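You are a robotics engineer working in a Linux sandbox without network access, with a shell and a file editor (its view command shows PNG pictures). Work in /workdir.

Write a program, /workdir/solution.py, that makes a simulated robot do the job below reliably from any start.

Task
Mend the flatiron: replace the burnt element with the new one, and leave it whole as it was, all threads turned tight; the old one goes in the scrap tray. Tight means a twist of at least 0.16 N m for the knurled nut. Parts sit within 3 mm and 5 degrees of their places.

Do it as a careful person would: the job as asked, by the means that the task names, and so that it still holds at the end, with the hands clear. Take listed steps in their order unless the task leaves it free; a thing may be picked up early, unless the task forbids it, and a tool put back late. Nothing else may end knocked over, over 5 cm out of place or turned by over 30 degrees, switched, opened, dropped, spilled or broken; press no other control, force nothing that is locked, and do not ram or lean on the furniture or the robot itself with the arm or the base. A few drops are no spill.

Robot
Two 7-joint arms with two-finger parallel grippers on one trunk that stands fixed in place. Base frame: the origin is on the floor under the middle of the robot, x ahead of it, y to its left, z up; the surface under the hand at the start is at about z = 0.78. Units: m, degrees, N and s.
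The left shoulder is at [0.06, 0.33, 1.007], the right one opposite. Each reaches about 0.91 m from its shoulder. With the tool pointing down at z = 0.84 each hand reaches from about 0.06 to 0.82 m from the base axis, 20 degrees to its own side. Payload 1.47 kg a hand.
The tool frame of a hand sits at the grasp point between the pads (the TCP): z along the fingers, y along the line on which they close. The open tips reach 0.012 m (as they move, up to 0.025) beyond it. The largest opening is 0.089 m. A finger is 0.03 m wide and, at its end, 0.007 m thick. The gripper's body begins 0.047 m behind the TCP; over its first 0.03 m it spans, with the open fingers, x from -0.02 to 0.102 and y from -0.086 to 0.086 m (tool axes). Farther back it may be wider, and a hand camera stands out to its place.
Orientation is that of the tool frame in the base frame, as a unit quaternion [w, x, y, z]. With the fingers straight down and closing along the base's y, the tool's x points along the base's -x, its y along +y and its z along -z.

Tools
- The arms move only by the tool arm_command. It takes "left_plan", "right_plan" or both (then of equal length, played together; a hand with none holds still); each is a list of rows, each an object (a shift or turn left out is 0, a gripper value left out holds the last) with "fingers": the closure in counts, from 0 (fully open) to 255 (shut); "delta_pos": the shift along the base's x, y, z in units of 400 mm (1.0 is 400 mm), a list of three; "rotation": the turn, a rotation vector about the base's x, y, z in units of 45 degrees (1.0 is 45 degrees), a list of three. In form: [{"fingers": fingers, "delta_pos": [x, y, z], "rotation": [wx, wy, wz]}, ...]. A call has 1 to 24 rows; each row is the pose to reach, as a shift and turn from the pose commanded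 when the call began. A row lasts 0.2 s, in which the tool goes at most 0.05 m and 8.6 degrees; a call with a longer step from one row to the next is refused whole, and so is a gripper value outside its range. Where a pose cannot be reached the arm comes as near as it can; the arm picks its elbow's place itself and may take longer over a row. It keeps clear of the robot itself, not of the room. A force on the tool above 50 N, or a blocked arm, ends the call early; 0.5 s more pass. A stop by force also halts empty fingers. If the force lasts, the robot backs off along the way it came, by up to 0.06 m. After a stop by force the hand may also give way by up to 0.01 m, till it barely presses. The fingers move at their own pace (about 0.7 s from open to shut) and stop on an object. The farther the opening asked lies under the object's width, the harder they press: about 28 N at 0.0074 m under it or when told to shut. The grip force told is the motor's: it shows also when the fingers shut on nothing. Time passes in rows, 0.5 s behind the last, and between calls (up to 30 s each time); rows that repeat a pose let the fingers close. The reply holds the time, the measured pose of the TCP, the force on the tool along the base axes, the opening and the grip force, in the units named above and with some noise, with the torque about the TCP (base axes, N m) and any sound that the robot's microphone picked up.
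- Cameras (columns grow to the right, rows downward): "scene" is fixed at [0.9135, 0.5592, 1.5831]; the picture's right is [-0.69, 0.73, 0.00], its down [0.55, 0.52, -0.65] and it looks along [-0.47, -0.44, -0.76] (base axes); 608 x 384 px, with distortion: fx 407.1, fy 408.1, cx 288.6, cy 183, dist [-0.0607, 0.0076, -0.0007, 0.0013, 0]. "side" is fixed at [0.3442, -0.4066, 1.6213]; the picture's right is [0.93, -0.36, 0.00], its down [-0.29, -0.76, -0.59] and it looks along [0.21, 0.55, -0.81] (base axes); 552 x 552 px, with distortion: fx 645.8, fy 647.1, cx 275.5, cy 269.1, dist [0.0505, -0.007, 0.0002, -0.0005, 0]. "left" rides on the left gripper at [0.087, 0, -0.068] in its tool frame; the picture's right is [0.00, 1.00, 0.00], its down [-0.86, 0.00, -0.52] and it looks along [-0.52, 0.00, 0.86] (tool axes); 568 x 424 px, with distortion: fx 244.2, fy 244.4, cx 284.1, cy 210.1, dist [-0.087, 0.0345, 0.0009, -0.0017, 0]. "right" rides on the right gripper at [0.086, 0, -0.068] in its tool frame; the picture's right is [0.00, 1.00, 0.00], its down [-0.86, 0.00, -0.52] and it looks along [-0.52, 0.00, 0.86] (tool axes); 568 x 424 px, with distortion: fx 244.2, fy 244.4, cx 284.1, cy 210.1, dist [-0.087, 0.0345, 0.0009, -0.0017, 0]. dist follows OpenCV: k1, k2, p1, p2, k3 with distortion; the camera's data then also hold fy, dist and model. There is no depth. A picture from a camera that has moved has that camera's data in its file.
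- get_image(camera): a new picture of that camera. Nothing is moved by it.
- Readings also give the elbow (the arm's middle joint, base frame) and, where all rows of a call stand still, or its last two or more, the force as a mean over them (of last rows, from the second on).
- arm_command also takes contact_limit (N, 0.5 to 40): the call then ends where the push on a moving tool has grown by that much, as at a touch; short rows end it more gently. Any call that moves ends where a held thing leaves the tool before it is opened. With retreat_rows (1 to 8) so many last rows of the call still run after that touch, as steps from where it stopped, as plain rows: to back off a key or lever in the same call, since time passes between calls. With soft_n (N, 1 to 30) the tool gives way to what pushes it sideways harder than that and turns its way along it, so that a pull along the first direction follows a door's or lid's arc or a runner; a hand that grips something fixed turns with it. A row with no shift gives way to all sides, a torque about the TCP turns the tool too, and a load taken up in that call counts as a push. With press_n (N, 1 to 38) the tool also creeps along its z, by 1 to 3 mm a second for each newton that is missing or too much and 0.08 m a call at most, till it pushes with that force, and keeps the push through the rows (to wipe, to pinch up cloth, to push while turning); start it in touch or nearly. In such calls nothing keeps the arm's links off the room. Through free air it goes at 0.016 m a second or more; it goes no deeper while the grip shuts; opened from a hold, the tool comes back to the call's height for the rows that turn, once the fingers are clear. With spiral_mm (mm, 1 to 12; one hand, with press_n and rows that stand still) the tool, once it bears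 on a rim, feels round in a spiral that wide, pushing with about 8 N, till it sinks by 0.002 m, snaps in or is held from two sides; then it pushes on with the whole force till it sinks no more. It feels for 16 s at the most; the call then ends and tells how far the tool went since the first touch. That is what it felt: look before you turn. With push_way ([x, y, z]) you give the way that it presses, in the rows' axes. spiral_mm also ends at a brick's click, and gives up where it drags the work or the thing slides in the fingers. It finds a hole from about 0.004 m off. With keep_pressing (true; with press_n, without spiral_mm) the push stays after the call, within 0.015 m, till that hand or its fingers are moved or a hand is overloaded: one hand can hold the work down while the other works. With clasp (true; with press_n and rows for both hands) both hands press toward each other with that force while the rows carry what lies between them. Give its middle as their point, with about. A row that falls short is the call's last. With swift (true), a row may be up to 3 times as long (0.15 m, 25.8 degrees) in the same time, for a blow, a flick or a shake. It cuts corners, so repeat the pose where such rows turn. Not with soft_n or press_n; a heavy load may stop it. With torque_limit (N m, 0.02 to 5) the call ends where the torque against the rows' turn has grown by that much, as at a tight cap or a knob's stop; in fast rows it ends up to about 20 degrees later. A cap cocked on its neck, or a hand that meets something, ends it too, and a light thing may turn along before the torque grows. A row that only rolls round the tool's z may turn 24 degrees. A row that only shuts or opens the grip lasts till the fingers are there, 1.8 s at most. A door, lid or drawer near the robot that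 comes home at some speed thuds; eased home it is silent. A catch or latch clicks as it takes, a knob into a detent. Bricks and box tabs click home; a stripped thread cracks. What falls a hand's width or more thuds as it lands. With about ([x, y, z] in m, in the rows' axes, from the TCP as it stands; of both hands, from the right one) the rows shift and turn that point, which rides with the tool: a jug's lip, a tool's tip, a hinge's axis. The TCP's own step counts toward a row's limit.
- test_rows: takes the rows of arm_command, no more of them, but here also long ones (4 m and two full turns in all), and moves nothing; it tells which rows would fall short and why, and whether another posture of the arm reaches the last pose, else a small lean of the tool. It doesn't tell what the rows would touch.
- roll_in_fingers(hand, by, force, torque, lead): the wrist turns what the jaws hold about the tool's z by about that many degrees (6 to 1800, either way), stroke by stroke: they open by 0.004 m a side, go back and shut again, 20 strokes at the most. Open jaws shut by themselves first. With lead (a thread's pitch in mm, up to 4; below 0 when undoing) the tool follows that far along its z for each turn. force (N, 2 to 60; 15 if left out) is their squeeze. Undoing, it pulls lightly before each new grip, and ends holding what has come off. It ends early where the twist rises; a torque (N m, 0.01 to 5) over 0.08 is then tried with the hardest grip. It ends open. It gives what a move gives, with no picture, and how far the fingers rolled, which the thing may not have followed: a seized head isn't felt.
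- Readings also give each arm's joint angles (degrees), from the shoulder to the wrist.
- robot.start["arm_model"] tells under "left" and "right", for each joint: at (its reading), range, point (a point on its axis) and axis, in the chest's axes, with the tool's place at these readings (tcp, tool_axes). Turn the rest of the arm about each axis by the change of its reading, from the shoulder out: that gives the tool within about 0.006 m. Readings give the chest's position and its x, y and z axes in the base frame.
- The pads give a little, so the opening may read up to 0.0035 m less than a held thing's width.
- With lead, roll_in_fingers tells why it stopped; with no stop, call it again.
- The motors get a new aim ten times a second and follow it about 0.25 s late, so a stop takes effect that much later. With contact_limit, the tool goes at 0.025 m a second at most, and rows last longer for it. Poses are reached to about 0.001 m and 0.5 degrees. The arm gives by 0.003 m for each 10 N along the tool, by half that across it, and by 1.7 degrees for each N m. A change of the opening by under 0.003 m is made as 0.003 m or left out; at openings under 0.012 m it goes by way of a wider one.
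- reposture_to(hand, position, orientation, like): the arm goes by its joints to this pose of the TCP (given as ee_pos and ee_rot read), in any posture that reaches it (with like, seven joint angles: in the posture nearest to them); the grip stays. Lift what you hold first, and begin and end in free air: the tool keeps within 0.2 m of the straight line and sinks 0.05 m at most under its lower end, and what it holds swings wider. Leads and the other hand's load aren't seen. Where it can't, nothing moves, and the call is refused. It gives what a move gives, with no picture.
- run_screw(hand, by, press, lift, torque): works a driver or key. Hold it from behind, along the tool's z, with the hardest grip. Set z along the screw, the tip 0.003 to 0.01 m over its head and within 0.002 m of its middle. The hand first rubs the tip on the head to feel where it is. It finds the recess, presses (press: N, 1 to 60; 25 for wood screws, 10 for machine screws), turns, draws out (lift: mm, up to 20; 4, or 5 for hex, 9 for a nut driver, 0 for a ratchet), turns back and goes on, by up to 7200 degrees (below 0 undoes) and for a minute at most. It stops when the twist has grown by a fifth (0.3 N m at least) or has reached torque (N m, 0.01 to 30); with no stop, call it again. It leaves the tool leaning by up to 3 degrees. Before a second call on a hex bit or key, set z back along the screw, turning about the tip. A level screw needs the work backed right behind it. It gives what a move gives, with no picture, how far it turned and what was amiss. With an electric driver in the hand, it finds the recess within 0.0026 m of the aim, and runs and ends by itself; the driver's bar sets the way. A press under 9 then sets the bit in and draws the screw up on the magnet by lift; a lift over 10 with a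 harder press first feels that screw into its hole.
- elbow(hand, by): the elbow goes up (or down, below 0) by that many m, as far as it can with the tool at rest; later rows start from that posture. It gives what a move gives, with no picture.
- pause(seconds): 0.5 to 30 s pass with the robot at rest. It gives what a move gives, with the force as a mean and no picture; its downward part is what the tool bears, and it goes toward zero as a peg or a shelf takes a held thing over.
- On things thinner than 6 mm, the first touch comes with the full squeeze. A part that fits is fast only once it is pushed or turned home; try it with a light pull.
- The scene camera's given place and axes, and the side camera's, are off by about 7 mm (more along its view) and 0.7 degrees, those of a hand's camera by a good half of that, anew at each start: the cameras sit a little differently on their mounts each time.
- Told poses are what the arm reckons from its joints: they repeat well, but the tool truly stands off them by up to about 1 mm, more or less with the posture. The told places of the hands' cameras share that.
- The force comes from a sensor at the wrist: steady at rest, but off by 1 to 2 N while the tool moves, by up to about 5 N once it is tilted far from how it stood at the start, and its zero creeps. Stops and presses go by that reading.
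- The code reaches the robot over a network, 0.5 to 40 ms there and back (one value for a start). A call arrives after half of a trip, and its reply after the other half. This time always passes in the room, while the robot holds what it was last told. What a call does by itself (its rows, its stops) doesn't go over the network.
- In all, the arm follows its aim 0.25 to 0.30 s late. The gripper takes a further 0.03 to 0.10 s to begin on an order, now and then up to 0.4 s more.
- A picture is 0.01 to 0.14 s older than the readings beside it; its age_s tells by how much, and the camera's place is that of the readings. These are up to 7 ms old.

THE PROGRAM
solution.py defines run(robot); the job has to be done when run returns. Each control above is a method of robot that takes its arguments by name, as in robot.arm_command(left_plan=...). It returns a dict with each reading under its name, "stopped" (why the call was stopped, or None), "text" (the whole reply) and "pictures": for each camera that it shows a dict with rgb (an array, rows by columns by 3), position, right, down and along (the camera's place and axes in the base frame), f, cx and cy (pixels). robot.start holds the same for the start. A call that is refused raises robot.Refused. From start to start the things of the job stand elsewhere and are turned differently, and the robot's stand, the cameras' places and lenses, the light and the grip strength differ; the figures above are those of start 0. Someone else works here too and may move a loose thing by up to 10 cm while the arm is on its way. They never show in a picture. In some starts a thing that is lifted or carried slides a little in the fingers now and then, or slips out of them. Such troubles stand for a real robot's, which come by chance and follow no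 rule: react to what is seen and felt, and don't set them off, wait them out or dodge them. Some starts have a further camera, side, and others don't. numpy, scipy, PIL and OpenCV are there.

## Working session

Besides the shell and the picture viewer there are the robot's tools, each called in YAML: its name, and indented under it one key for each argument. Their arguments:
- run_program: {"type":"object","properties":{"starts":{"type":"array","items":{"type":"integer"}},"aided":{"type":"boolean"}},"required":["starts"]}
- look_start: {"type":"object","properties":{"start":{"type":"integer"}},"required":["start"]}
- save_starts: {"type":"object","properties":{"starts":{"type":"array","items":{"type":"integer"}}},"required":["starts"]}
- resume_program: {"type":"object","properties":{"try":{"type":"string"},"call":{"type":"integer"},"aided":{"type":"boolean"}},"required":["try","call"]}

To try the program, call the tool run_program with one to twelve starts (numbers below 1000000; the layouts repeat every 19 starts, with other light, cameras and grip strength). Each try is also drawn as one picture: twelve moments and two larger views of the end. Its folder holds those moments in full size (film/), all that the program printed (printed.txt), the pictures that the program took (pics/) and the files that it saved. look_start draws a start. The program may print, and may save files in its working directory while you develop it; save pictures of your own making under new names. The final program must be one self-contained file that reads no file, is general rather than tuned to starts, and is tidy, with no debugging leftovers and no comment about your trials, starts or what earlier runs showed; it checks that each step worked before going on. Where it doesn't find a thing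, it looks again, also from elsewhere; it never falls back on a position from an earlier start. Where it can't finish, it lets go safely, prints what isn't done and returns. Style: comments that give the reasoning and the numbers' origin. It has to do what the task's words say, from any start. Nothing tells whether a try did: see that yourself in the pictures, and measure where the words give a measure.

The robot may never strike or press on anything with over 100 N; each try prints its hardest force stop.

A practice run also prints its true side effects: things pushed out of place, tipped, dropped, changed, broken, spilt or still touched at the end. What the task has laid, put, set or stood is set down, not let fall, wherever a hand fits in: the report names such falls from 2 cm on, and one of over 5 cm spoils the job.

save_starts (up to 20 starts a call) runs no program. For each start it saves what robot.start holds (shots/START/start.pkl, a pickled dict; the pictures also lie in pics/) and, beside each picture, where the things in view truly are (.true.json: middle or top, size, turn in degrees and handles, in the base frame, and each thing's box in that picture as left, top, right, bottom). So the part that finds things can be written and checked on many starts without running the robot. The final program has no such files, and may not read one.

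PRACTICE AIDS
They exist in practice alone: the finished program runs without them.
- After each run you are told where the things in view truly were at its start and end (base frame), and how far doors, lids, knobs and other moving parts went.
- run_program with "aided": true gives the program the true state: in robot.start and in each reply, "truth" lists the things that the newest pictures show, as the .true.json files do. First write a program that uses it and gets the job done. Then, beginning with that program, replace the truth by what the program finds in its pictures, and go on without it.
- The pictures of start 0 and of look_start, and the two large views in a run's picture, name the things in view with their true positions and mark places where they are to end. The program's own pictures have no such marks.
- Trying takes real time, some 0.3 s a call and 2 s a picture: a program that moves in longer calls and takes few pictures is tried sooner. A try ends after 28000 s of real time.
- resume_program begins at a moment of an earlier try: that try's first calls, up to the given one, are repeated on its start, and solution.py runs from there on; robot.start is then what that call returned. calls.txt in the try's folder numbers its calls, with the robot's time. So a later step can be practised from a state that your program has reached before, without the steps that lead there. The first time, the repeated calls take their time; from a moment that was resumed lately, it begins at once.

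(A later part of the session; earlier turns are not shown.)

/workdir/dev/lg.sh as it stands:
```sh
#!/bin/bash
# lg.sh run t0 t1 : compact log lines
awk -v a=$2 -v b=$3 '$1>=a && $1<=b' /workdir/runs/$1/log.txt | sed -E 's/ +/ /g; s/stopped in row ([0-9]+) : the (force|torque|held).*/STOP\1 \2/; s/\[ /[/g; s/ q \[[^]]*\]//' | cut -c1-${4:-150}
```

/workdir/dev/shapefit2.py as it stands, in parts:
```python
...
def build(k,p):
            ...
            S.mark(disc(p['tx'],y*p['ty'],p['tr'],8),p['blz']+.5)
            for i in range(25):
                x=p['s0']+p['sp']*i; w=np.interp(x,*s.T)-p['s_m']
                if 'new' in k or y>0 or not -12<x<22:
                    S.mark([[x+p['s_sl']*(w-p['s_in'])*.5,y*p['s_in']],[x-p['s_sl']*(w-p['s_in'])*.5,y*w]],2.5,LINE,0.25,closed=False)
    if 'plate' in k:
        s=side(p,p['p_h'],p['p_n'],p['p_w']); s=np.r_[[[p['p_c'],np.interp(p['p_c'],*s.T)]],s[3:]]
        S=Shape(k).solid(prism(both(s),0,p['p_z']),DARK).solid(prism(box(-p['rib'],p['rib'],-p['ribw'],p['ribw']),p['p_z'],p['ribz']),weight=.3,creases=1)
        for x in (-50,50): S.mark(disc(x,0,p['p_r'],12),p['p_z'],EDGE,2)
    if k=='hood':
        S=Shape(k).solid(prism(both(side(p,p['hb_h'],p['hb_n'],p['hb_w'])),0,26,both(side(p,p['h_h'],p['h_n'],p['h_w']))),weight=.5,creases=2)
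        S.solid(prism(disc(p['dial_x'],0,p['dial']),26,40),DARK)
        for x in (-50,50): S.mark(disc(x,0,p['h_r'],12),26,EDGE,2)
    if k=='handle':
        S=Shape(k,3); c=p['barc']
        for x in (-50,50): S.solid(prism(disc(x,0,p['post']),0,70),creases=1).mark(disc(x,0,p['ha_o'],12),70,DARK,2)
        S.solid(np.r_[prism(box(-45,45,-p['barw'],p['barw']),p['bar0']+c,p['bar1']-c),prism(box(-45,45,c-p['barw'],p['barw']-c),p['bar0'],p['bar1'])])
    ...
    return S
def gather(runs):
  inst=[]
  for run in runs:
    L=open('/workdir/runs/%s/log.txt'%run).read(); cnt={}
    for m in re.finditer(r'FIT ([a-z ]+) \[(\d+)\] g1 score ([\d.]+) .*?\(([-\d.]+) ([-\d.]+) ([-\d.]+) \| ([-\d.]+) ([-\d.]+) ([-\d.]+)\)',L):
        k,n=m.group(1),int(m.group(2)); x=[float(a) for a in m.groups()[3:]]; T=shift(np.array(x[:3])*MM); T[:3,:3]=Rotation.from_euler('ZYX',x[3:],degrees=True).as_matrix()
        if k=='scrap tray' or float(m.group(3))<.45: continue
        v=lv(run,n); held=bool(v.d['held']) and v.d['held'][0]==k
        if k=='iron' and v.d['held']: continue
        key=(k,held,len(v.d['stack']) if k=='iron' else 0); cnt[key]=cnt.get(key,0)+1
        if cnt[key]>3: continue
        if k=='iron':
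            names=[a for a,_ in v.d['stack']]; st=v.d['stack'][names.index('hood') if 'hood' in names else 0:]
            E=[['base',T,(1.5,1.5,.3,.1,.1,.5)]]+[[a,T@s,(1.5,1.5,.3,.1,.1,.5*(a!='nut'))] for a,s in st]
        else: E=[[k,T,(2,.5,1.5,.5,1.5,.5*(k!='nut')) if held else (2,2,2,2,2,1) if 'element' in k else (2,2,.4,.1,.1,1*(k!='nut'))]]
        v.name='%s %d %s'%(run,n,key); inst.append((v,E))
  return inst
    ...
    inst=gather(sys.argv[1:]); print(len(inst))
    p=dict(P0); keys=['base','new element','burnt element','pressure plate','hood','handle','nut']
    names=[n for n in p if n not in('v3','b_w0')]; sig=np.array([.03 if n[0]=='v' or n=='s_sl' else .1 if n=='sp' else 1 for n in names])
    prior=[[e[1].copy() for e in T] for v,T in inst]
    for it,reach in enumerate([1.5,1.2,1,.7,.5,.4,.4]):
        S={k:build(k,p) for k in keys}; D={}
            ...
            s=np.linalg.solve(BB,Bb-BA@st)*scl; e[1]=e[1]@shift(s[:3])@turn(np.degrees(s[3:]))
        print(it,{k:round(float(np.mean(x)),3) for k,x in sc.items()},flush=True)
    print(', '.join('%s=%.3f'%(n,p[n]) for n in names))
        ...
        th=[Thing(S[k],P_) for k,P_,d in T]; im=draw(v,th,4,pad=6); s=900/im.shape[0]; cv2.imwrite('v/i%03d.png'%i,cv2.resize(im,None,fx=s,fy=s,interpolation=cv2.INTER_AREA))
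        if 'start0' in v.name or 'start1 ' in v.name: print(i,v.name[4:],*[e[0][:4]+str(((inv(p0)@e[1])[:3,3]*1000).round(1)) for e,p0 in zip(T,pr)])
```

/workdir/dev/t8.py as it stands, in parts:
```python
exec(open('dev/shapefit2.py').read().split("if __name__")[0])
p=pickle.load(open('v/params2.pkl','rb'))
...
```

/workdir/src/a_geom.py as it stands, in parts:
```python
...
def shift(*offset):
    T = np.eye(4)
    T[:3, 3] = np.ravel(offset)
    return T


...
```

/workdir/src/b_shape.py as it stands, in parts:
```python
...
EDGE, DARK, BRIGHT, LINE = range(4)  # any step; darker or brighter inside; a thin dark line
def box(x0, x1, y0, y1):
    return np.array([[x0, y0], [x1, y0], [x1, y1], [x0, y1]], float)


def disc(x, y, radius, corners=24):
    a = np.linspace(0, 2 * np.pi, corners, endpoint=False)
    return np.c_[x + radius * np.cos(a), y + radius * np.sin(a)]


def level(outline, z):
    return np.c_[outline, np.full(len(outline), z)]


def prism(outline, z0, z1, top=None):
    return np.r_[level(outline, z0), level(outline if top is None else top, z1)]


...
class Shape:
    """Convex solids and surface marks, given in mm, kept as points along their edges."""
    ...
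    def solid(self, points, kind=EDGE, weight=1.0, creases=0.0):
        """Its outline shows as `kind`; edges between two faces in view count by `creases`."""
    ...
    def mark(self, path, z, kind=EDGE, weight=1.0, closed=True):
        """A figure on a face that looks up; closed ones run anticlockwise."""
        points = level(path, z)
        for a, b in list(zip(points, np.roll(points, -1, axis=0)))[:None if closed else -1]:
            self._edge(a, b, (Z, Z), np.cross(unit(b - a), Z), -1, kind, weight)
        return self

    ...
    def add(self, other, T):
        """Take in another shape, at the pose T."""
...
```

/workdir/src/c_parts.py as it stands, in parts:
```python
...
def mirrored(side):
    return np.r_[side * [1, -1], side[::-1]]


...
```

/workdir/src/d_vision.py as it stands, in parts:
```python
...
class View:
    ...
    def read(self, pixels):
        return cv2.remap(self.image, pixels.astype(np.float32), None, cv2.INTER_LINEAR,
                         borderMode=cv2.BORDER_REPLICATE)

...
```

View /workdir/v/h.png

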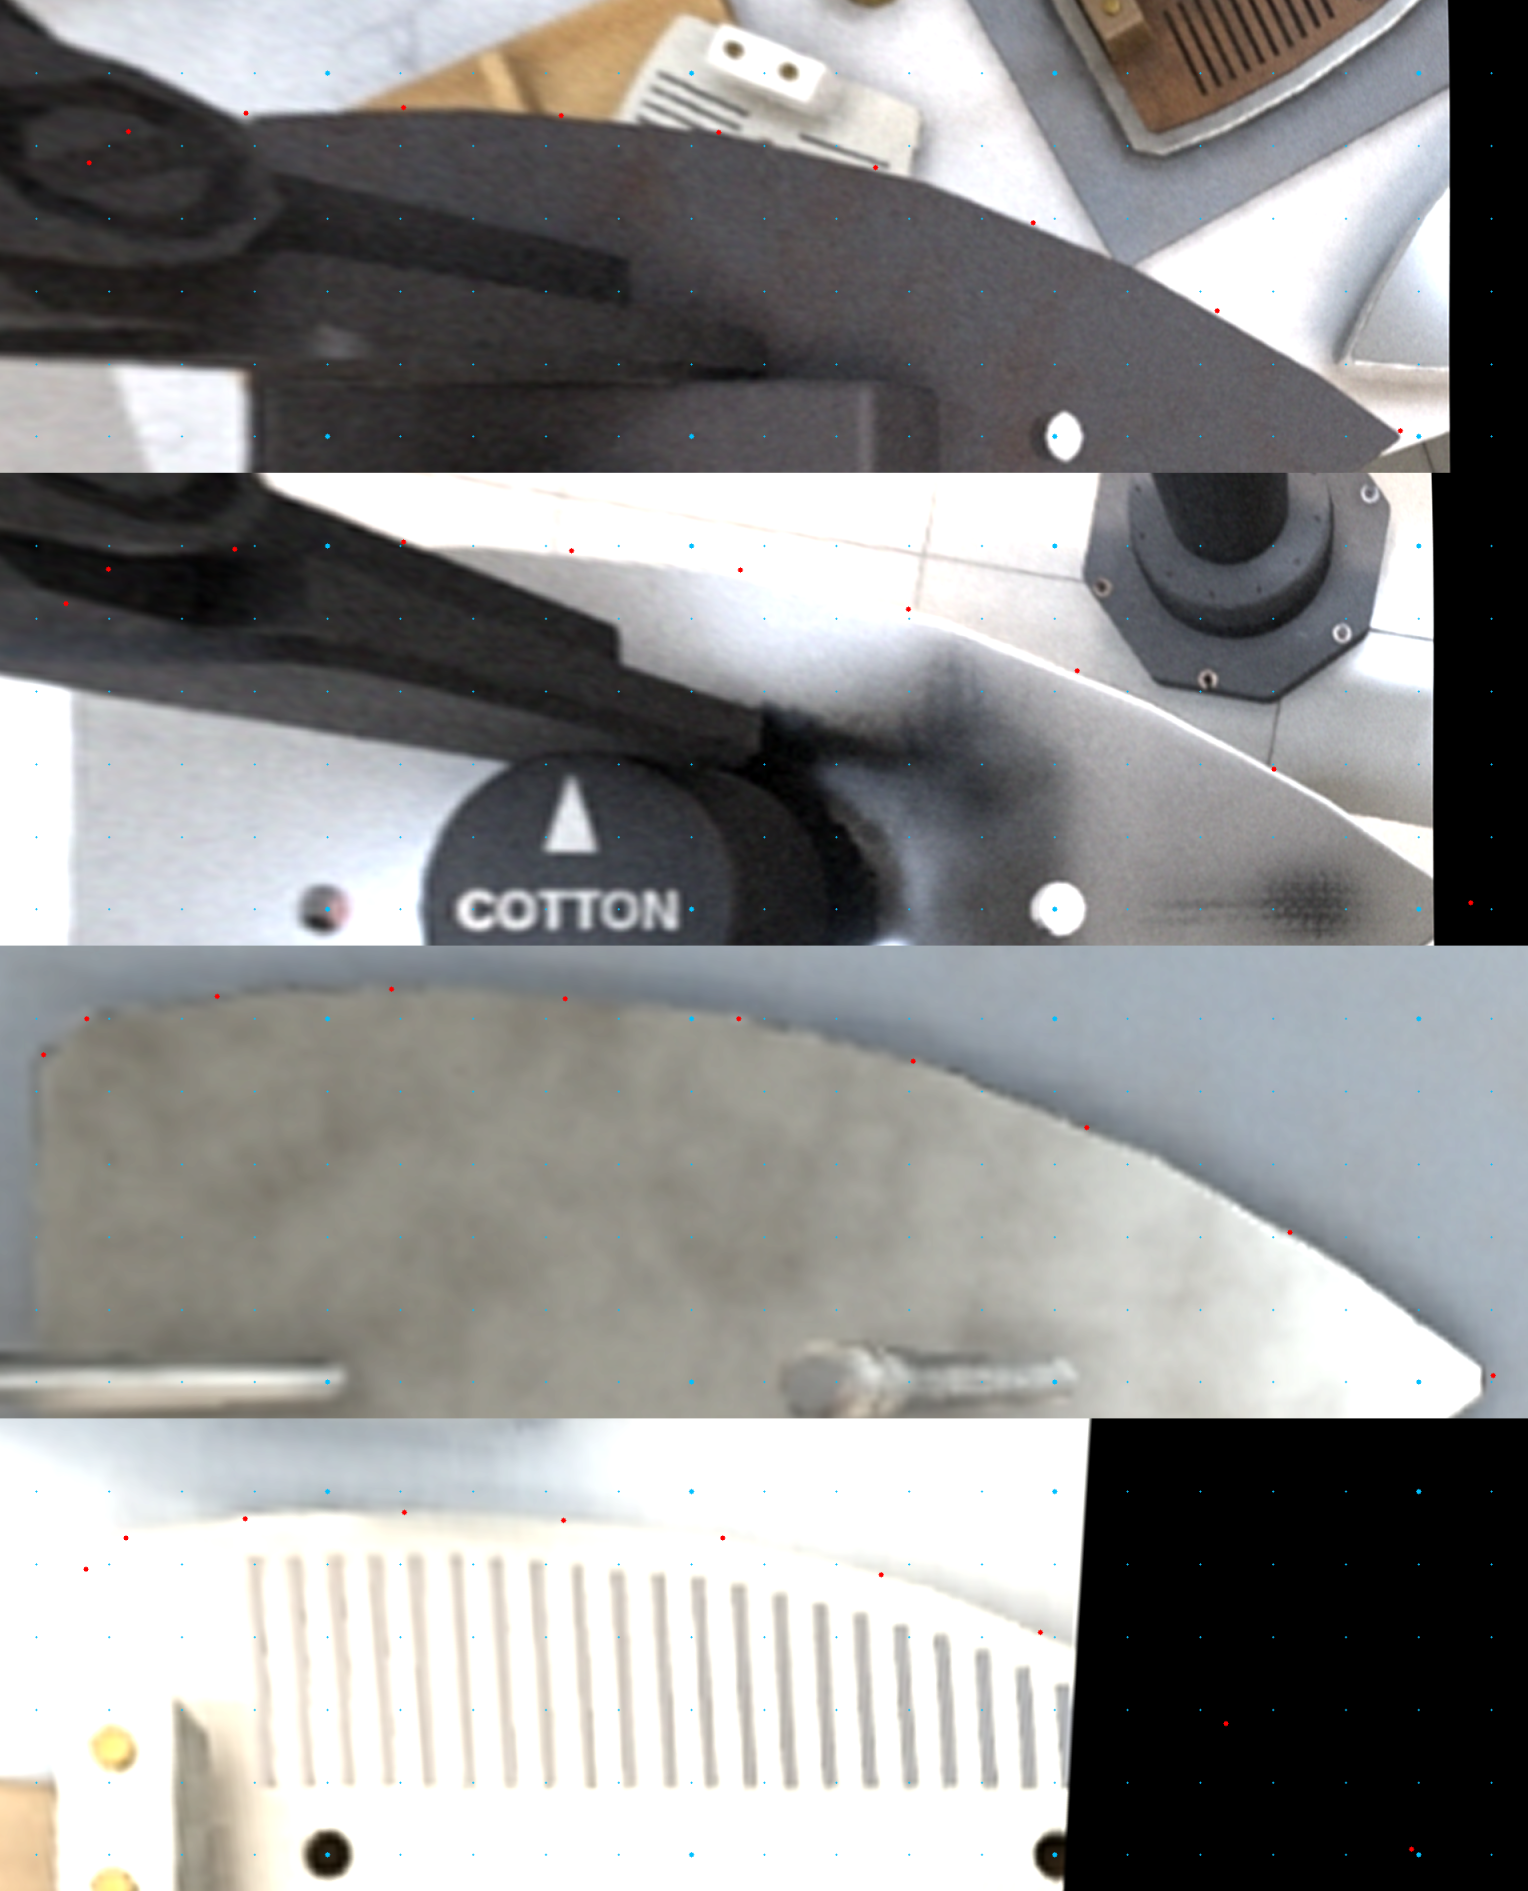

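```bash
cd /workdir && python3 - <<'E'
s=open('dev/shapefit2.py').read()
a=s.index('U=[0'); b=s.index('def gather')
new='''from scipy.spatial import HalfspaceIntersection
P0=dict(x0=-90,y0=44,x1=-84,y1=50.3,x2=-60,y2=53.5,x3=-30,y3=54,x4=2,y4=50.8,x5=34,y5=43.2,x6=63,y6=31.5,x7=88,y7=16.7,x8=109,y8=2.3,
 e_i=7,p_i=9,p_c=-61.2,h_i=3.5,hb_i=.5,
 st_r=2.6,st_z=118.3,bl0=-80.8,bl1=-66.2,blw=16.8,blz=16,tx=-74,ty=9,tr=3,e_r=3.3,p_r=3.5,h_r=3.5,rib=34.5,ribw=6.3,ribz=20,p_z=5.7,dial=18.9,
 post=13,bar0=50,bar1=68.8,barw=11.3,barc=2.7,pl0=-81,plw=11.6,plz0=15,plz1=37.6,pin0=-89.7,piny=6,pinz=26.4,pinr=2,ha_o=5,nut=13,nut_r=3.8,
 s0=-59.2,sp=5.52,s_sl=0.06,s_in=9,s_m=5.5)
def outline(p,inset,heel=-100):
    planes=ConvexHull(mirrored(np.array([[p['x%d'%i],p['y%d'%i]] for i in range(9)],float))).equations+[0,0,inset]
    return HalfspaceIntersection(np.r_[planes,[[-1,0,heel]]],np.zeros(2)).intersections
def build(k,p):
    if k=='base':
        S=Shape(k).solid(prism(outline(p,0),0,8),creases=1)
        for x in (-50,50): S.solid(prism(disc(x,0,p['st_r'],12),8,p['st_z']),weight=.4)
    if 'element' in k:
        o=outline(p,p['e_i']); s=np.array(sorted(o[o[:,1]>0].tolist()))
        S=Shape(k).solid(prism(o,0,2.5)).solid(prism(box(p['bl0'],p['bl1'],-p['blw'],p['blw']),2.5,p['blz']),creases=1)
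        for x in (-50,50): S.mark(disc(x,0,p['e_r'],12),2.5,DARK,3)
        for y in (-1,1):
            S.mark(disc(p['tx'],y*p['ty'],p['tr'],8),p['blz']+.5)
            for i in range(25):
                x=p['s0']+p['sp']*i; w=np.interp(x,*s.T)-p['s_m']
                if 'new' in k or y>0 or not -12<x<22:
                    S.mark([[x+p['s_sl']*(w-p['s_in'])*.5,y*p['s_in']],[x-p['s_sl']*(w-p['s_in'])*.5,y*w]],2.5,LINE,0.25,closed=False)
    if 'plate' in k:
        S=Shape(k).solid(prism(outline(p,p['p_i'],p['p_c']),0,p['p_z']),DARK).solid(prism(box(-p['rib'],p['rib'],-p['ribw'],p['ribw']),p['p_z'],p['ribz']),weight=.3,creases=1)
        for x in (-50,50): S.mark(disc(x,0,p['p_r'],12),p['p_z']/2,EDGE,2)
    if k=='hood':
        S=Shape(k).solid(np.r_[level(outline(p,p['hb_i']),0),level(outline(p,p['h_i']),26)],weight=.5,creases=2)
        S.solid(prism(disc(0,0,p['dial']),26,40),DARK)
        for x in (-50,50): S.mark(disc(x,0,p['h_r'],12),26,EDGE,2)
    if k=='handle':
        S=Shape(k,3); c=p['barc']
        for x in (-50,50): S.solid(prism(disc(x,0,p['post']),0,70),creases=1).mark(disc(x,0,p['ha_o'],12),70,DARK,2)
        S.solid(np.r_[prism(box(-45,45,-p['barw'],p['barw']),p['bar0']+c,p['bar1']-c),prism(box(-45,45,c-p['barw'],p['barw']-c),p['bar0'],p['bar1'])])
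        S.solid(prism(box(p['pl0'],-55,-p['plw'],p['plw']),p['plz0'],p['plz1']))
        for y in (-1,1): S.solid(prism(disc(y*p['piny'],p['pinz'],p['pinr'],8),p['pin0'],-78)[:,[2,0,1]])
    if k=='nut':
        S=Shape(k,2).solid(prism(disc(0,0,p['nut']),0,12),creases=1).mark(disc(0,0,p['nut_r'],12),12,EDGE,1.5)
    return S
'''
s=s[:a]+new+s[b:]
s=s.replace("p['p_z']/2,EDGE","p['p_z'],EDGE").replace(".03 if n[0]=='v' or n=='s_sl'","3 if n in ('x2','x3','x4','x5','x6','x7') else .03 if n=='s_sl'").replace('params2','params3')
s=s.replace("if 'start0' in v.name or 'start1 ' in v.name: print","if 'start0' in v.name and 'False, 0' not in v.name: print")
open('dev/shapefit3.py','w').write(s)
E
time python3 dev/shapefit3.py 013_start0 013_start1 013_start10 013_start13 | cut -c1-1200 | head -50
```

```text
166
0 {'base': 0.612, 'hood': 0.544, 'handle': 0.583, 'nut': 0.619, 'burnt element': 0.628, 'pressure plate': 0.417, 'new element': 0.636}
1 {'base': 0.657, 'hood': 0.581, 'handle': 0.622, 'nut': 0.63, 'burnt element': 0.649, 'pressure plate': 0.554, 'new element': 0.659}
2 {'base': 0.675, 'hood': 0.605, 'handle': 0.631, 'nut': 0.652, 'burnt element': 0.658, 'pressure plate': 0.651, 'new element': 0.668}
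3 {'base': 0.678, 'hood': 0.614, 'handle': 0.635, 'nut': 0.656, 'burnt element': 0.658, 'pressure plate': 0.673, 'new element': 0.671}
4 {'base': 0.681, 'hood': 0.617, 'handle': 0.636, 'nut': 0.657, 'burnt element': 0.658, 'pressure plate': 0.68, 'new element': 0.672}
5 {'base': 0.677, 'hood': 0.618, 'handle': 0.637, 'nut': 0.658, 'burnt element': 0.659, 'pressure plate': 0.684, 'new element': 0.673}
6 {'base': 0.681, 'hood': 0.619, 'handle': 0.638, 'nut': 0.658, 'burnt element': 0.659, 'pressure plate': 0.686, 'new element': 0.674}
x0=-89.729, y0=43.708, x1=-83.452, y1=49.663, x2=-59.735, y2=53.313, x3=-30.454, y3=53.824, x4=4.469, y4=50.474, x5=33.956, y5=43.345, x6=63.499, y6=31.041, x7=89.140, y7=16.410, x8=108.817, y8=1.808, e_i=6.787, p_i=8.741, p_c=-61.932, h_i=3.536, hb_i=0.436, st_r=2.653, st_z=117.930, bl0=-80.777, bl1=-66.118, blw=16.644, blz=16.111, tx=-73.934, ty=8.990, tr=3.006, e_r=3.218, p_r=3.359, h_r=3.328, rib=34.103, ribw=6.372, ribz=20.377, p_z=6.052, dial=18.930, post=12.887, bar0=50.000, bar1=68.721, barw=11.273, barc=2.779, pl0=-81.000, plw=11.600, plz0=15.000, plz1=37.600, pin0=-89.700, piny=6.000, pinz=26.400, pinr=2.000, ha_o=5.005, nut=13.221, nut_r=3.700, s0=-59.183, sp=5.522, s_sl=0.060, s_in=9.000, s_m=5.500
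0 start0 8 ('iron', False, 6) base[-0.9  0.   0. ] hood[-0.2  0.   0. ] hand[ 0.3 -0.1 -0. ] nut[0.2 0.  0. ] nut[0.2 0.1 0. ]
1 start0 9 ('iron', False, 6) base[-1.1  0.  -0. ] hood[-0.3  0.1 -0. ] hand[ 0.4 -0.  -0. ] nut[0.2 0.1 0. ] nut[0.3 0.  0.1]
2 start0 10 ('nut', True, 0) nut[-0.7  0.  -0.9]
4 start0 12 ('iron', False, 5) base[-0.8 -0.1 -0. ] hood[-0.  0.  0.] hand[ 0.3 -0.1  0.1] nut[ 0.2  0.  -0. ]
5 start0 13 ('nut', True, 0) nut[-0.8  0.1 -0.9]
7 start0 15 ('iron', False, 4) base[-0.6  0.1 -0. ] hood[0.4 0.1 0. ] hand[0.8 0.1 0. ]
8 start0 16 ('handle', True, 0) hand[-0.3 -0.  -0. ]
10 start0 18 ('iron', False, 3) base[-1.  -0.3 -0. ] hood[ 0.5  0.2 -0.1]
11 start0 19 ('hood', True, 0) hood[1.  0.1 0.6]
13 start0 21 ('iron', False, 2) base[-0.1 -0.2  0. ] burn[-0.2  0.1  0. ] pres[ 1.3 -0.8  0. ]
14 start0 22 ('pressure plate', True, 0) pres[ 1.6 -0.1  0.8]
16 start0 25 ('iron', False, 1) base[ 0.6  0.3 -0. ] burn[ 0.1 -0.1 -0.1]
17 start0 26 ('burnt element', True, 0) burn[ 0.2  0.  -0.2]
21 start0 30 ('new element', True, 0) new [ 0.1  0.  -0.1]
22 start0 31 ('new element', True, 0) new [ 0.1 -0.  -0. ]
23 start0 32 ('new element', True, 0) new [ 0.1  0.1 -0.2]
28 start0 44 ('iron', False, 1) base[ 1.  -0.1  0. ] new [0.2 0.1 0.1]
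29 start0 45 ('iron', False, 1) base[ 0.9 -0.1 -0. ] new [0.1 0.1 0.1]
31 start0 47 ('pressure plate', True, 0) pres[1.6 0.  0.7]
32 start0 48 ('pressure plate', True, 0) pres[ 1.4 -0.   0.9]
33 start0 49 ('iron', False, 2) base[ 0.8 -0.2 -0. ] new [-0.4  0.8 -0.1] pres[ 1.4  0.2 -0.2]
34 start0 50 ('iron', False, 2) base[ 0.8 -0.2  0. ] new [-0.4  0.7 -0.1] pres[ 1.4  0.2 -0.2]
36 start0 52 ('hood', True, 0) hood[1.4 0.1 1.2]
37 start0 53 ('hood', True, 0) hood[1.6 0.1 0.9]
38 start0 54 ('iron', False, 3) base[-1.9 -0.6 -0. ] hood[ 0.6  0.1 -0.1]
39 start0 55 ('iron', False, 3) base[-1.6 -0.3  0. ] hood[ 0.5  0.3 -0.1]
41 start0 57 ('handle', True, 0) hand[-0.3  0.1  0.1]
42 start0 58 ('handle', True, 0) hand[-0.2 -0.   0. ]
44 start0 65 ('iron', False, 4) base[-0.3  0.   0. ] hood[ 0.5 -0.2  0.1] hand[0.2 0.1 0.1]
45 start0 66 ('iron', False, 4) base[-0.4 -0.   0. ] hood[ 0.4 -0.   0. ] hand[0.2 0.1 0.1]
47 start0 68 ('nut', True, 0) nut[-0.7  0.1 -0.7]
48 start0 72 ('iron', False, 5) base[-0.4 -0.1  0. ] hood[ 0.3 -0.1  0. ] hand[0.1 0.2 0. ] nut[-0.1 -0.3 -0. ]
49 start0 73 ('iron', False, 5) base[-0.8 -0.1 -0. ] hood[ 0.1 -0.   0. ] hand[0.1 0.1 0. ] nut[ 0.3 -0.3 -0. ]
50 start0 77 ('iron', False, 6) base[-0.8  0.2 -0. ] hood[-0.   0.1 -0. ] hand[ 0.   0.2 -0. ] nut[ 0.1 -0.3 -0. ] nut[ 0.2 -0.1  0. ]
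real	2m12.452s
user	2m16.461s
sys	0m2.996s
```

```bash
cd /workdir && for r in 0 1 10; do echo == $r; awk '/MOUNT/{f=1} /RELEASE/{f=0} f' runs/013_start$r/log.txt | grep -E "MOUNT|nominal|stopped" | sed -E 's/ +/ /g; s/=> hold - nominal//; s/cpu.*//; s/ q \[[^]]*\]//; s/tz .*stopped in row ([0-9]+).*/STOP\1/; s/^ ?[0-9.]+ //' | tr '\n' ' ' | sed 's/MOUNT/\n/g' | cut -c1-420 | head -10; done; echo; dev/lg.sh 013_start1 530 612 150 | grep -v look | cut -c1-130
```

```text
== 0

 new element  (1.4 -0.2 -0.0 | -0.3 -0.1 0.2)   (1.3 -0.3 -0.3 | -0.3 0.1 0.4)  . (540.8 260.3 853.4 | -91.2 -0.2 -0.4) lag [ 0.2 0. 26.2] F [ 0. -0.4 -0.5] STOP17  (0.6 -0.1 -5.0 | -0.2 3.6 0.2)  . (575.2 398.1 833.6 | 175.7 4.0 3.6) lag [0.3 0.1 8.4] F [-0.4 -0.4 0.6] STOP5 
 new element  (-0.3 0.1 0.4 | -0.0 -0.8 0.2)   (1.0 0.2 0.1 | -0.0 0.6 0.4)  . (540.0 259.9 854.3 | -91.6 -0.1 -0.2) lag [-0.1 -0.1 28.3] F [-1.1 0. 0.6] STOP18  (1.0 0.2 -0.1 | -0.1 0.6 0.4)  . (577.4 398.8 829.2 | 175.2 3.8 5.6) lag [ 0.4 -0. 8.5] F [-0.8 -0.3 0.6] STOP5 
 new element  (0.4 -0.1 -5.2 | -0.1 4.0 -0.2)   (0.3 -0.1 -5.4 | -0.1 4.1 -0.1)  . (540.4 261.4 823.1 | -91.5 -3.6 -0.1) lag [0.1 0.1 5.6] F [-0.8 -0.5 0.7] STOP4 
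 pressure plate  (0.7 0.1 0.1 | -0.0 2.7 -0.1)   (0.9 0.2 -0.1 | -0.0 3.1 -0.1)  . (537.6 183.2 828.1 | -92.0 -2.7 0.1) lag [-0.5 -0.2 2.8] F [-0.4 -0.7 -4.4] STOP6 
 hood  (-1.3 0.1 -0.9 | -1.0 1.0 -0.1)   (-1.4 0.1 -0.5 | -1.0 0.5 -0.1)  . (538.5 180.4 845.6 | -90.7 -0.9 0.2) lag [0.6 0.6 3.1] F [-0.6 -0.5 0.7] STOP6 
 handle  (0.4 0.2 -0.1 | 0.1 0.1 -0.0)  . (538.8 180.2 974.2 | -91.5 -0.1 -0.1) lag [ 0.4 -0.9 2.8] F [-0.4 -0.8 -1.2] STOP6  (0.5 0.3 -0.0 | 0.1 0.1 0.1)   (-0.0 0.1 -1.0 | 0.0 1.9 -0.0)  . (537.9 180.3 899.8 | -91.6 -1.5 0.2) lag [-0.5 -1.4 2. ] F [ 1. -2. -2.1] STOP16  (-0.2 0.1 -0.4 | -0.0 0.5 0.0)  . (427.9 29.8 855.0 | -89.8 -0.2 -0.0) lag [ 0.5 -0.6 8.6] F [ 0. -0.3 1. ] STOP6 
 handle  (0.0 -0.1 -0.1 | 0.1 0.3 -0.3)   (0.3 -0.3 -0.0 | 0.0 0.2 -0.5)  . (538.6 179.8 893.0 | -91.6 -0.1 0.6) lag [ 0. -1. 5.1] F [-1.6 -1.3 0. ] STOP4 
 nut  (-0.9 0.3 -0.1 | 0.0 -0.0 -0.0)  . (540.4 229.7 927.5 | -91.9 -0.1 -0.2) lag [0.2 0.3 2.5] F [-0.6 -0.5 0.1] STOP6  (-1.0 0.2 -0.2 | 0.0 -0.2 -0.0)  . (541.1 228.1 929.0 | -92.0 0.2 0.2) lag [0.9 0.1 3.9] F [-0.3 -0.6 0.4] STOP5  (-1.1 0.2 -0.2 | 0.0 -0.7 -0.0)   (-0.8 0.2 -0.1 | 0.0 -1.0 -0.0)  . (539.5 230.2 921.1 | -91.9 0.6 -0.1) lag [-0.7 -0.1 3.5] F [-0.2 -1. 0.7] STOP4 
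 nut  (-1.3 0.1 -0.1 | 0.0 -0.5 -0.0)   (-1.1 0.2 0.0 | 0.0 -0.8 -0.0)  . (536.7 129.7 921.1 | -91.8 0.2 0.1) lag [-0. 0.5 3.6] F [-0.7 -0.1 0.9] STOP4 
== 1

 new element  (-0.4 -0.0 0.7 | -0.1 0.1 0.0)   (1.2 -0.1 0.4 | -0.2 1.0 0.3)  . (653.3 268.2 821.8 | -80.9 -1.3 -0.3) lag [0.3 0.5 5.4] F [ 0.5 -1.1 0.6] STOP5 
 pressure plate  (0.5 0.1 0.4 | -0.0 2.2 0.1)   (1.0 0.1 0.1 | -0.0 3.3 0.2)  . (665.9 190.4 828.6 | -81.2 -2.8 -0.0) lag [ 0.6 -0.3 3.5] F [ 0.1 -0.3 -3.2] STOP6 
 hood  (-1.6 0.2 -0.4 | 0.5 1.1 -0.0)   (-1.4 0.1 -0.2 | 0.9 0.4 0.1)  . (665.8 186.8 845.8 | -81.9 -0.4 0.1) lag [0.1 0.3 3.3] F [ 0.6 -0.2 0.1] STOP5 
 handle  (-0.1 0.1 -0.1 | -0.2 0.2 -0.1)   (0.2 -0.0 0.0 | -0.2 0.1 -0.2)  . (665.8 187.2 893.6 | -81.0 -0.1 0.6) lag [ 0.1 -0.2 5.5] F [ 0. -0.1 0.1] STOP5 
 nut  (0.7 0.0 -0.4 | -0.0 -0.8 0.0)  . (658.3 237.4 928.2 | -81.0 0.8 0.1) lag [ 0.3 -0. 2.8] F [ 0.2 0. -0.5] STOP5  (0.7 0.1 -0.5 | -0.0 -1.2 0.0)  . (657.8 236.9 928.7 | -81.5 1.2 -0.2) lag [-0.4 1. 3.1] F [0.2 0.4 0.1] STOP6  (0.7 0.1 -0.6 | -0.0 -1.4 0.1)   (0.9 0.1 -0.5 | -0.0 -1.6 0.1)  . (657.8 237.8 922.1 | -81.0 1.1 -0.2) lag [ 0. -0.7 4. ] F [ 0.3 -0.1 -0.1] STOP4 
 nut  (-1.3 0.2 0.0 | 0.0 -0.4 -0.0)   (-1.0 0.1 0.2 | 0.0 -0.8 -0.0)  . (673.2 137.6 921.1 | -81.6 0.5 -0.3) lag [-0.1 0.3 3.6] F [0.5 0.1 0.2] STOP5 
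== 10

 new element  (0.8 0.2 0.1 | 0.0 0.7 0.5)   (0.7 0.1 -0.1 | 0.0 1.0 0.6)  . (663.3 207.1 823.0 | -78.2 -1.3 -0.1) lag [0.3 0.1 6.1] F [-0.1 0.2 -1.9] STOP3 
 pressure plate  (0.7 -0.1 -0.5 | 0.1 1.8 0.1)   (0.8 -0.0 -0.6 | 0.1 2.1 0.2)  . (679.2 131.3 828.3 | -78.3 -1.1 -0.0) lag [ 0. -0.1 2.3] F [ 0. -0.9 -3.3] STOP6 
 hood  (-1.0 0.1 -0.0 | -0.1 0.5 -0.1)   (-1.3 0.1 -0.3 | -0.2 0.4 0.1)  . (680.1 128.6 845.8 | -78.1 -0.4 0.2) lag [ 0.3 -0.5 3.7] F [ 0. 0.1 -0.7] STOP6 
 handle  (1.4 -0.2 -0.4 | -0.1 -0.1 -0.2)  . (680.1 132.6 977.7 | -78.6 -0.2 -0.0) lag [ 0.1 -0.2 6. ] F [ 0.3 0. -0.4] STOP4  (1.5 -0.2 -0.4 | -0.1 -0.2 -0.3)  . (680.1 131.7 977.9 | -78.4 -0.1 0.1) lag [-0.2 0.2 6.2] F [ 0.4 0.3 -0.5] STOP4  (1.4 -0.2 -0.4 | -0.0 -0.1 -0.3)  . (679.5 134.1 977.8 | -77.9 -0.2 -0.0) lag [-0.3 0. 6.1] F [ 0.1 0.1 -0.5] STOP5  (1.3 -0.2 -0.5 | -0.0 -0.1 -0.3)  . (681.2 132.8 978.1 | -7
 handle  (1.1 -0.3 -0.8 | -0.0 -0.4 -0.3)  . (681.0 131.6 977.9 | -78.3 0.2 0.4) lag [ 0.5 -0.2 5.9] F [ 0.8 0.3 -0.7] STOP5  (0.8 -0.3 -0.6 | -0.0 -0.2 -0.4)  . (680.3 130.6 978.0 | -78.2 0.2 0.3) lag [-0.5 0.1 6.2] F [ 0.7 0.7 -0.7] STOP4  (0.8 -0.3 -0.5 | -0.0 -0.2 -0.3)  . (681.0 132.8 978.0 | -78.3 0.0 0.4) lag [ 0.8 -0.3 6.2] F [ 0.8 0.3 -0.5] STOP4  (0.7 -0.4 -0.6 | 0.0 -0.1 -0.4)  . (682.0 132.8 978.0 | -78.3
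 handle  (0.9 -0.1 -0.2 | -0.1 -0.1 -0.1)  . (680.7 132.4 977.3 | -78.0 -0.0 0.2) lag [0.4 0.1 5.9] F [ 0.6 0.4 -0.9] STOP5  (0.7 -0.2 -0.2 | -0.1 0.0 -0.2)  . (681.4 131.4 977.2 | -78.1 0.0 0.0) lag [0.8 0.4 5.8] F [ 1.2 0.3 -0.5] STOP5  (1.0 -0.1 -0.1 | -0.1 -0.1 -0.1)  . (680.0 134.1 977.1 | -78.0 0.0 0.0) lag [-0. 0.4 5.8] F [ 0.3 0.6 -0.9] STOP5  (1.1 0.0 0.0 | -0.0 -0.2 -0.0)  . (681.9 133.3 977.5 | -78.6 0.2 0
 handle  (0.8 -0.1 -0.2 | -0.0 -0.0 -0.1)  . (681.2 132.5 976.9 | -78.2 0.0 0.0) lag [ 1.2 -0. 5.6] F [ 0.6 -0.1 -0.1] STOP5  (0.7 -0.2 -0.2 | -0.0 0.0 -0.2)  . (681.1 131.7 977.1 | -78.0 -0.1 0.1) lag [0.9 0.4 5.7] F [ 0.5 -0.4 -0.3] STOP5  (0.7 -0.2 -0.3 | -0.0 0.1 -0.2)  . (679.8 133.1 977.2 | -78.4 -0.0 0.5) lag [ 0.1 -0.7 5.8] F [ 1.3 -0.1 -0.3] STOP5  (0.3 -0.3 -1.2 | 0.1 1.6 -0.4)  . (681.2 133.7 978.1 | -78.4
 handle  (0.6 -0.3 -0.7 | 0.1 -0.0 -0.3)  . (680.4 132.0 978.2 | -78.1 0.0 0.4) lag [0.2 0. 6.4] F [ 0.9 0.2 -0.2] STOP5  (0.6 -0.4 -0.7 | 0.1 -0.0 -0.4)  . (679.9 130.0 977.5 | -78.1 -0.4 0.4) lag [-0.6 -0.7 5.7] F [ 0.1 -1.1 -0.6] STOP5  (-0.4 -0.8 -1.4 | 0.0 0.4 -0.7)  . (679.9 132.7 978.4 | -78.2 -0.7 0.9) lag [-0.1 -0.1 5.9] F [ 0.8 -0.2 -0.1] STOP5  (-0.3 -0.8 -1.3 | 0.0 0.4 -0.7)  . (681.4 131.9 978.2 | -78.2 
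 handle  (0.9 -0.0 -0.3 | -0.1 -0.3 -0.1)  . (680.6 131.9 977.6 | -78.0 0.1 0.2) lag [ 0.1 -0.1 6.2] F [ 0.4 0.4 -0.3] STOP4  (0.9 -0.0 -0.4 | -0.1 -0.3 -0.1)  . (680.1 129.6 976.7 | -78.0 -0.0 0.2) lag [-0.7 -1.1 5.3] F [ 0.1 -1.2 -0.5] STOP5  (0.9 -0.0 -0.4 | -0.1 -0.3 -0.1)  . (680.3 133.3 977.8 | -78.6 0.1 0.3) lag [0. 0. 6.4] F [ 0.6 0. -0.5] STOP4  (0.5 -0.2 -0.6 | -0.1 -0.2 -0.2)  . (682.0 131.8 977.7 | -78.6 

 530.0 . (657.8 236.9 928.7 | -81.5 1.2 -0.2) lag [-0.4 1. 3.1] F [0.2 0.4 0.1] tz -0.02 op 25.5 27.8 STOP6 force
 530.9 . (657.9 236.4 939.2 | -81.5 1.1 -0.2) lag [0.1 -0.5 0.5] F [0.3 -0.1 -0.7] tz -0.01 op 25.5 28.1 
 530.9 MEASURE_HOLD
 530.9 FIT nut [52] g1 score 0.82 tone 0.55 seen 67 (657.9 236.2 911.1 | -81.5 -0.4 -0.2) ERR [-0.1 0.3 0.1] yaw 151.5 tilt 1
 530.9 => hold - nominal (0.7 0.1 -0.6 | -0.0 -1.4 0.1) cpu 0.1
 532.0 . (657.7 238.2 934.9 | -81.0 1.1 -0.2) lag [-0.1 -0.1 0.2] F [0.3 0. -0.6] tz -0.02 op 25.5 28.2 
 533.7 . (658.0 237.9 926.1 | -81.0 1.1 -0.2) lag [0.2 -0.4 0.4] F [0.3 -0.1 -0.7] tz -0.01 op 25.5 27.6 
 533.7 MEASURE_HOLD
 533.7 FIT nut [53] g1 score 0.81 tone 0.50 seen 67 (658.1 237.5 898.1 | -81.0 -0.5 -0.1) ERR [0.1 0.5 0.1] yaw 152.0 tilt 1
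 533.7 => hold - nominal (0.9 0.1 -0.5 | -0.0 -1.6 0.1) cpu 0.2
 535.1 . (657.8 237.8 922.1 | -81.0 1.1 -0.2) lag [0. -0.7 4. ] F [0.3 -0.1 -0.1] tz -0.01 op 25.5 27.6 STOP4 force
 535.1 RELEASE
 536.5 . (657.7 237.7 922.1 | -81.0 1.5 0.1) lag [-0.1 -0.1 0. ] F [0.2 0. -0.1] tz 0.0 op 54.5 0.1 
 537.5 . (658.0 238.0 950.6 | -81.0 1.4 0.2) lag [0.2 0.2 0.1] F [0.4 0. -0.3] tz -0.02 op 54.5 0.1 
 537.5 FIND nut
 538.7 . (666.3 187.4 950.8 | -81.5 0.8 0.1) lag [0.6 -0.2 0.3] F [0.2 -0.1 -0.3] tz -0.01 op 54.5 0.0 
 538.7 FIT iron [54] g1 score 0.62 tone 0.65 seen 387 (665.7 187.2 784.0 | -81.6 0.0 0.0) ERR [0.2 -0.7 0. ] yaw -0.6 tilt 0
 538.7 SCREW_ON nut
 544.9 . (658.9 236.3 950.5 | 151.0 0.0 0.0) lag [0.5 -0.4 -0. ] F [0.3 0. -0.2] tz -0.02 op 54.5 0.1 
 544.9 GRASP nut
 546.8 . (658.5 236.8 922.1 | 150.9 0.0 -0.0) lag [0.1 0.1 0.5] F [0.2 0.2 -0.2] tz -0.01 op 54.5 0.1 
 548.2 . (658.4 236.7 922.0 | 150.9 0.0 0.1) lag [0. 0. 0.4] F [0. -0.3 -0.1] tz 0.0 op 25.5 28.1 
 551.7 . (658.4 236.8 921.1 | -169.1 0.2 0.1) lag [0. 0.1 0.4] F [-0.1 -0.6 -0.1] tz 0.0 op 25.5 28.0 
 555.8 . (658.7 236.8 921.5 | 151.3 0.1 0.2) lag [0.3 0.1 0.8] F [0.3 0. -0.1] tz -0.01 op 32.9 0.0 
 560.0 . (658.9 236.9 920.1 | -169.1 0.2 0.0) lag [0.5 0.2 0.3] F [0.7 0.4 -0.1] tz 0.01 op 26.0 28.3 
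 563.7 . (658.3 236.3 920.1 | 151.3 0.1 0.1) lag [-0.1 -0.4 0.3] F [0.3 -0.1 -0.2] tz -0.02 op 32.9 0.0 
 568.6 . (658.6 237.0 919.6 | -168.9 0.2 0.0) lag [0.2 0.3 0.6] F [0. -0.4 -0.1] tz -0.02 op 26.0 27.3 
 572.4 . (657.8 236.6 919.0 | 151.2 -0.1 0.0) lag [-0.6 -0.1 0. ] F [-0.1 -0.2 -0.4] tz -0.01 op 32.9 0.0 
 576.6 . (658.2 236.7 918.1 | -169.0 0.0 0.0) lag [-0.2 0. 0. ] F [0.3 -0.2 -0.2] tz 0.01 op 26.0 27.9 
 581.0 . (658.7 237.3 916.2 | 151.2 -0.1 0.0) lag [0.3 0.6 -1.9] F [0.3 0.4 -0.1] tz -0.02 op 32.9 0.1 
 586.3 . (658.8 237.1 915.9 | -169.1 -0.1 -0.1) lag [0.4 0.4 -1.3] F [0.8 -0.6 -0.1] tz -0.04 op 25.5 27.8 
 590.1 . (657.8 237.2 916.5 | 151.2 0.1 -0.3) lag [-0.6 0.5 -0.7] F [0.2 0. -0.1] tz -0.02 op 32.4 0.0 
 594.2 . (658.0 237.0 916.2 | -168.9 0.2 0.0) lag [-0.4 0.3 -0.1] F [-0.1 -0.1 -0.2] tz 0.01 op 24.8 27.5 
 597.9 . (658.2 236.0 915.9 | 151.6 -0.2 0.2) lag [-0.2 -0.7 -0.4] F [0.2 0.1 -0.2] tz -0.01 op 33.1 0.2 
 601.8 . (658.3 237.1 915.5 | -109.2 0.0 0.2) lag [-0.1 0.4 -0. ] F [0.9 0.6 -0.2] tz -0.17 op 24.8 27.7 STOP14 torque
 601.8 TIGHTEN nut
 602.9 . (658.3 237.8 915.5 | -98.4 0.1 0.2) lag [0. 0.7 0. ] F [0.4 0.1 -0.2] tz -0.01 op 33.1 0.1 
 604.2 . (658.1 237.4 915.7 | -102.3 0.1 0.2) lag [-0.2 0.3 0.2] F [0.6 -0.1 -0.2] tz 0.06 op 25.5 27.5 
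 605.4 . (658.2 237.6 915.7 | -106.3 0.1 0.2) lag [-0.1 0.5 0.2] F [0.7 -0.1 0. ] tz 0.01 op 25.3 27.6 
 606.5 . (658.1 237.2 915.7 | -109.8 0.1 0.3) lag [-0.2 0.1 0.2] F [0.1 0.2 0.3] tz 0.19 op 24.8 27.6 
 607.6 . (658.1 237.1 915.7 | -113.9 0.1 0.3) lag [-0.2 0. 0.2] F [0.8 -0.2 -0.2] tz 0.26 op 24.8 28.3 
 607.6 => True cpu 0.0
 607.6 => True cpu 0.2
 607.6 RELEASE
 608.9 . (658.1 237.1 915.6 | -114.5 0.1 0.2) lag [-0.2 0. 0.1] F [0.2 0. -0.2] tz 0.0 op 55.2 0.1 
 609.9 . (658.1 237.3 950.5 | -114.4 0.1 0.3) lag [-0.2 0.2 -0. ] F [0.4 -0.1 -0.1] tz 0.0 op 55.2 0.1 
 609.9 FASTEN nut
 609.9 TRANSFER nut
 609.9 RELEASE
 609.9 FIND iron
 611.4 . (665.8 187.6 950.9 | -81.2 -0.0 0.2) lag [0.1 0.4 0.4] F [0.4 -0.1 -0.1] tz -0.01 op 55.2 0.1 
 611.4 FIT iron [55] g1 score 0.50 tone 0.49 seen 387 (666.0 187.4 784.0 | -81.9 0.0 0.0) ERR [0.4 -0.5 0. ] yaw -0.9 tilt 0
 611.4 FIT iron [55] g4 score 0.50 tone 0.50 seen 387 (666.0 187.4 784.0 | -81.9 0.0 0.0) ERR [0.4 -0.5 0. ] yaw -0.9 tilt 0
 611.4 FIND nut
```

```bash
cd /workdir && python3 - <<'E'
s=open('dev/shapefit3.py').read()
s=s.replace("h_i=3.5,hb_i=.5,","h_i=4,hb_i=.5,hm_i=2.7,hm_z=24.5,st_t=1.9,st_m=117,nut_t=12.6,")
s=s.replace("S.solid(prism(disc(x,0,p['st_r'],12),8,p['st_z']),weight=.4)","S.solid(np.r_[prism(disc(x,0,p['st_r'],12),8,p['st_m']),level(disc(x,0,p['st_t'],12),118)],weight=.4)")
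s=s.replace("level(outline(p,p['h_i']),26)],weight=.5,creases=2)","level(outline(p,p['hm_i']),p['hm_z']),level(outline(p,p['h_i']),26)],weight=.7,creases=0)")
s=s.replace("def build(k,p):\n","""def build(k,p):
    if isinstance(k,tuple):
        S=Shape('iron').add(build('base',p),np.eye(4))
        for a,x,z in k: S.add(build(a,p),shift(x,0,z))
        return S
""")
s=s.replace("""        else: E=[[k,T""","""            if n<29 and 'new element' not in names and st: E=[[tuple((a,round(s[0,3],4),round(s[2,3],4)) for a,s in st),T,(1.5,1.5,.3,.1,.1,.5)]]
        else: E=[[k,T""")
s=s.replace("keys=['base','new element','burnt element','pressure plate','hood','handle','nut']","keys=list({e[0] for v,T in inst for e in T})")
s=s.replace("x0=-90,y0=44,x1=-84,y1=50.3,x2=-60,y2=53.5,x3=-30,y3=54,x4=2,y4=50.8,x5=34,y5=43.2,x6=63,y6=31.5,x7=88,y7=16.7,x8=109,y8=2.3","x0=-90,y0=44,x1=-84,y1=50,x2=-60,y2=53.5,x3=-30,y3=54,x4=4.5,y4=50.6,x5=34,y5=43.5,x6=63.5,y6=31.2,x7=89,y7=16.6,x8=109,y8=2")
s=s.replace("p_c=-61.2","p_c=-62").replace("p_z=5.7","p_z=6").replace("[1.5,1.2,1,.7,.5,.4,.4]","[2,1.5,1,.7,.5,.4,.4]")
s=s.replace("{k:round(float(np.mean(x)),3) for k,x in sc.items()}","{(len(k) if isinstance(k,tuple) else k[:5]):round(float(np.mean(x)),3) for k,x in sc.items()}").replace("e[0][:4]+str","str(e[0])[:4]+str")
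s=s.replace("if 'start0' in v.name and 'False, 0' not in v.name: print","if 'start0' in v.name and 'iron' in v.name or 'True' in v.name and 'start0' in v.name and i<20: print")
open('dev/shapefit3.py','w').write(s)
E
time python3 dev/shapefit3.py 013_start0 013_start1 013_start10 013_start13 | cut -c1-1200 | sed -n '2p;8,60p'
```

```text
0 {4: 0.58, 'nut': 0.679, 3: 0.584, 2: 0.49, 'handl': 0.565, 1: 0.611, 'hood': 0.566, 'press': 0.465, 'burnt': 0.591, 'base': 0.6, 'new e': 0.636}
6 {4: 0.661, 'nut': 0.717, 3: 0.648, 2: 0.503, 'handl': 0.632, 1: 0.609, 'hood': 0.634, 'press': 0.746, 'burnt': 0.623, 'base': 0.635, 'new e': 0.674}
x0=-89.904, y0=43.708, x1=-83.493, y1=49.490, x2=-60.087, y2=53.164, x3=-30.684, y3=53.640, x4=4.274, y4=50.276, x5=34.130, y5=42.967, x6=63.261, y6=30.852, x7=88.916, y7=16.213, x8=108.021, y8=1.950, e_i=6.629, p_i=8.568, p_c=-62.197, h_i=3.823, hb_i=0.169, hm_i=2.467, hm_z=23.020, st_t=2.486, st_m=117.008, nut_t=12.600, st_r=2.632, st_z=118.300, bl0=-80.952, bl1=-66.300, blw=16.639, blz=16.192, tx=-74.098, ty=8.984, tr=3.004, e_r=3.184, p_r=3.330, h_r=3.333, rib=34.325, ribw=6.337, ribz=20.397, p_z=6.120, dial=18.909, post=12.920, bar0=50.000, bar1=68.712, barw=11.279, barc=2.788, pl0=-81.000, plw=11.600, plz0=15.000, plz1=37.600, pin0=-89.700, piny=6.000, pinz=26.400, pinr=2.000, ha_o=5.032, nut=13.217, nut_r=3.522, s0=-59.398, sp=5.521, s_sl=0.060, s_in=8.994, s_m=5.506
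0 start0 8 ('iron', False, 6) (('h[-0.2 -0.  -0.2]
1 start0 9 ('iron', False, 6) (('h[-0.1  0.  -0.2]
2 start0 10 ('nut', True, 0) nut[-0.7  0.  -0.8]
4 start0 12 ('iron', False, 5) (('h[-0.  -0.1 -0. ]
5 start0 13 ('nut', True, 0) nut[-0.8  0.1 -0.9]
7 start0 15 ('iron', False, 4) (('h[ 0.4  0.  -0.1]
8 start0 16 ('handle', True, 0) hand[-0.4 -0.  -0.1]
10 start0 18 ('iron', False, 3) (('h[ 0.3  0.  -0.1]
11 start0 19 ('hood', True, 0) hood[0.9 0.1 0.5]
13 start0 21 ('iron', False, 2) (('b[ 0.3 -0.   0.2]
14 start0 22 ('pressure plate', True, 0) pres[ 1.8 -0.1  0.9]
16 start0 25 ('iron', False, 1) (('b[0.4 0.  0.1]
17 start0 26 ('burnt element', True, 0) burn[ 0.4  0.  -0.1]
19 start0 28 ('iron', False, 0) base[0.7 0.  0.1]
24 start0 33 ('iron', False, 0) base[ 0.8 -0.   0. ]
26 start0 38 ('iron', False, 0) base[ 0.7 -0.   0.1]
28 start0 44 ('iron', False, 1) base[ 1.6 -0.2  0. ] new [0.4 0.1 0.2]
29 start0 45 ('iron', False, 1) base[ 1.5 -0.1  0. ] new [0.4 0.1 0.1]
33 start0 49 ('iron', False, 2) base[ 1.4 -0.2  0. ] new [-0.2  0.9 -0.1] pres[ 1.7  0.2 -0.2]
34 start0 50 ('iron', False, 2) base[ 1.4 -0.2  0.1] new [-0.2  0.8 -0.1] pres[ 1.6  0.2 -0.2]
38 start0 54 ('iron', False, 3) base[-1.3 -0.4 -0. ] hood[ 0.6  0.  -0.1]
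39 start0 55 ('iron', False, 3) base[-1.2 -0.3 -0. ] hood[ 0.6  0.1 -0.1]
44 start0 65 ('iron', False, 4) base[ 0.3  0.  -0. ] hood[ 0.7 -0.3  0.1] hand[0.2 0.1 0. ]
45 start0 66 ('iron', False, 4) base[ 0.3  0.  -0. ] hood[ 0.6 -0.2 -0. ] hand[0.1 0.1 0. ]
48 start0 72 ('iron', False, 5) base[-0.   0.1 -0. ] hood[ 0.4 -0.2  0. ] hand[0.1 0.2 0. ] nut[-0.1 -0.3 -0. ]
49 start0 73 ('iron', False, 5) base[-0.2  0.1 -0. ] hood[ 0.3 -0.2 -0. ] hand[0.  0.1 0. ] nut[ 0.3 -0.3 -0. ]
50 start0 77 ('iron', False, 6) base[-0.7  0.5 -0. ] hood[-0.1  0.  -0.1] hand[-0.   0.3 -0. ] nut[ 0.2 -0.3 -0. ] nut[ 0.3 -0.1  0. ]
real	6m2.583s
user	6m10.814s
sys	0m3.463s
```

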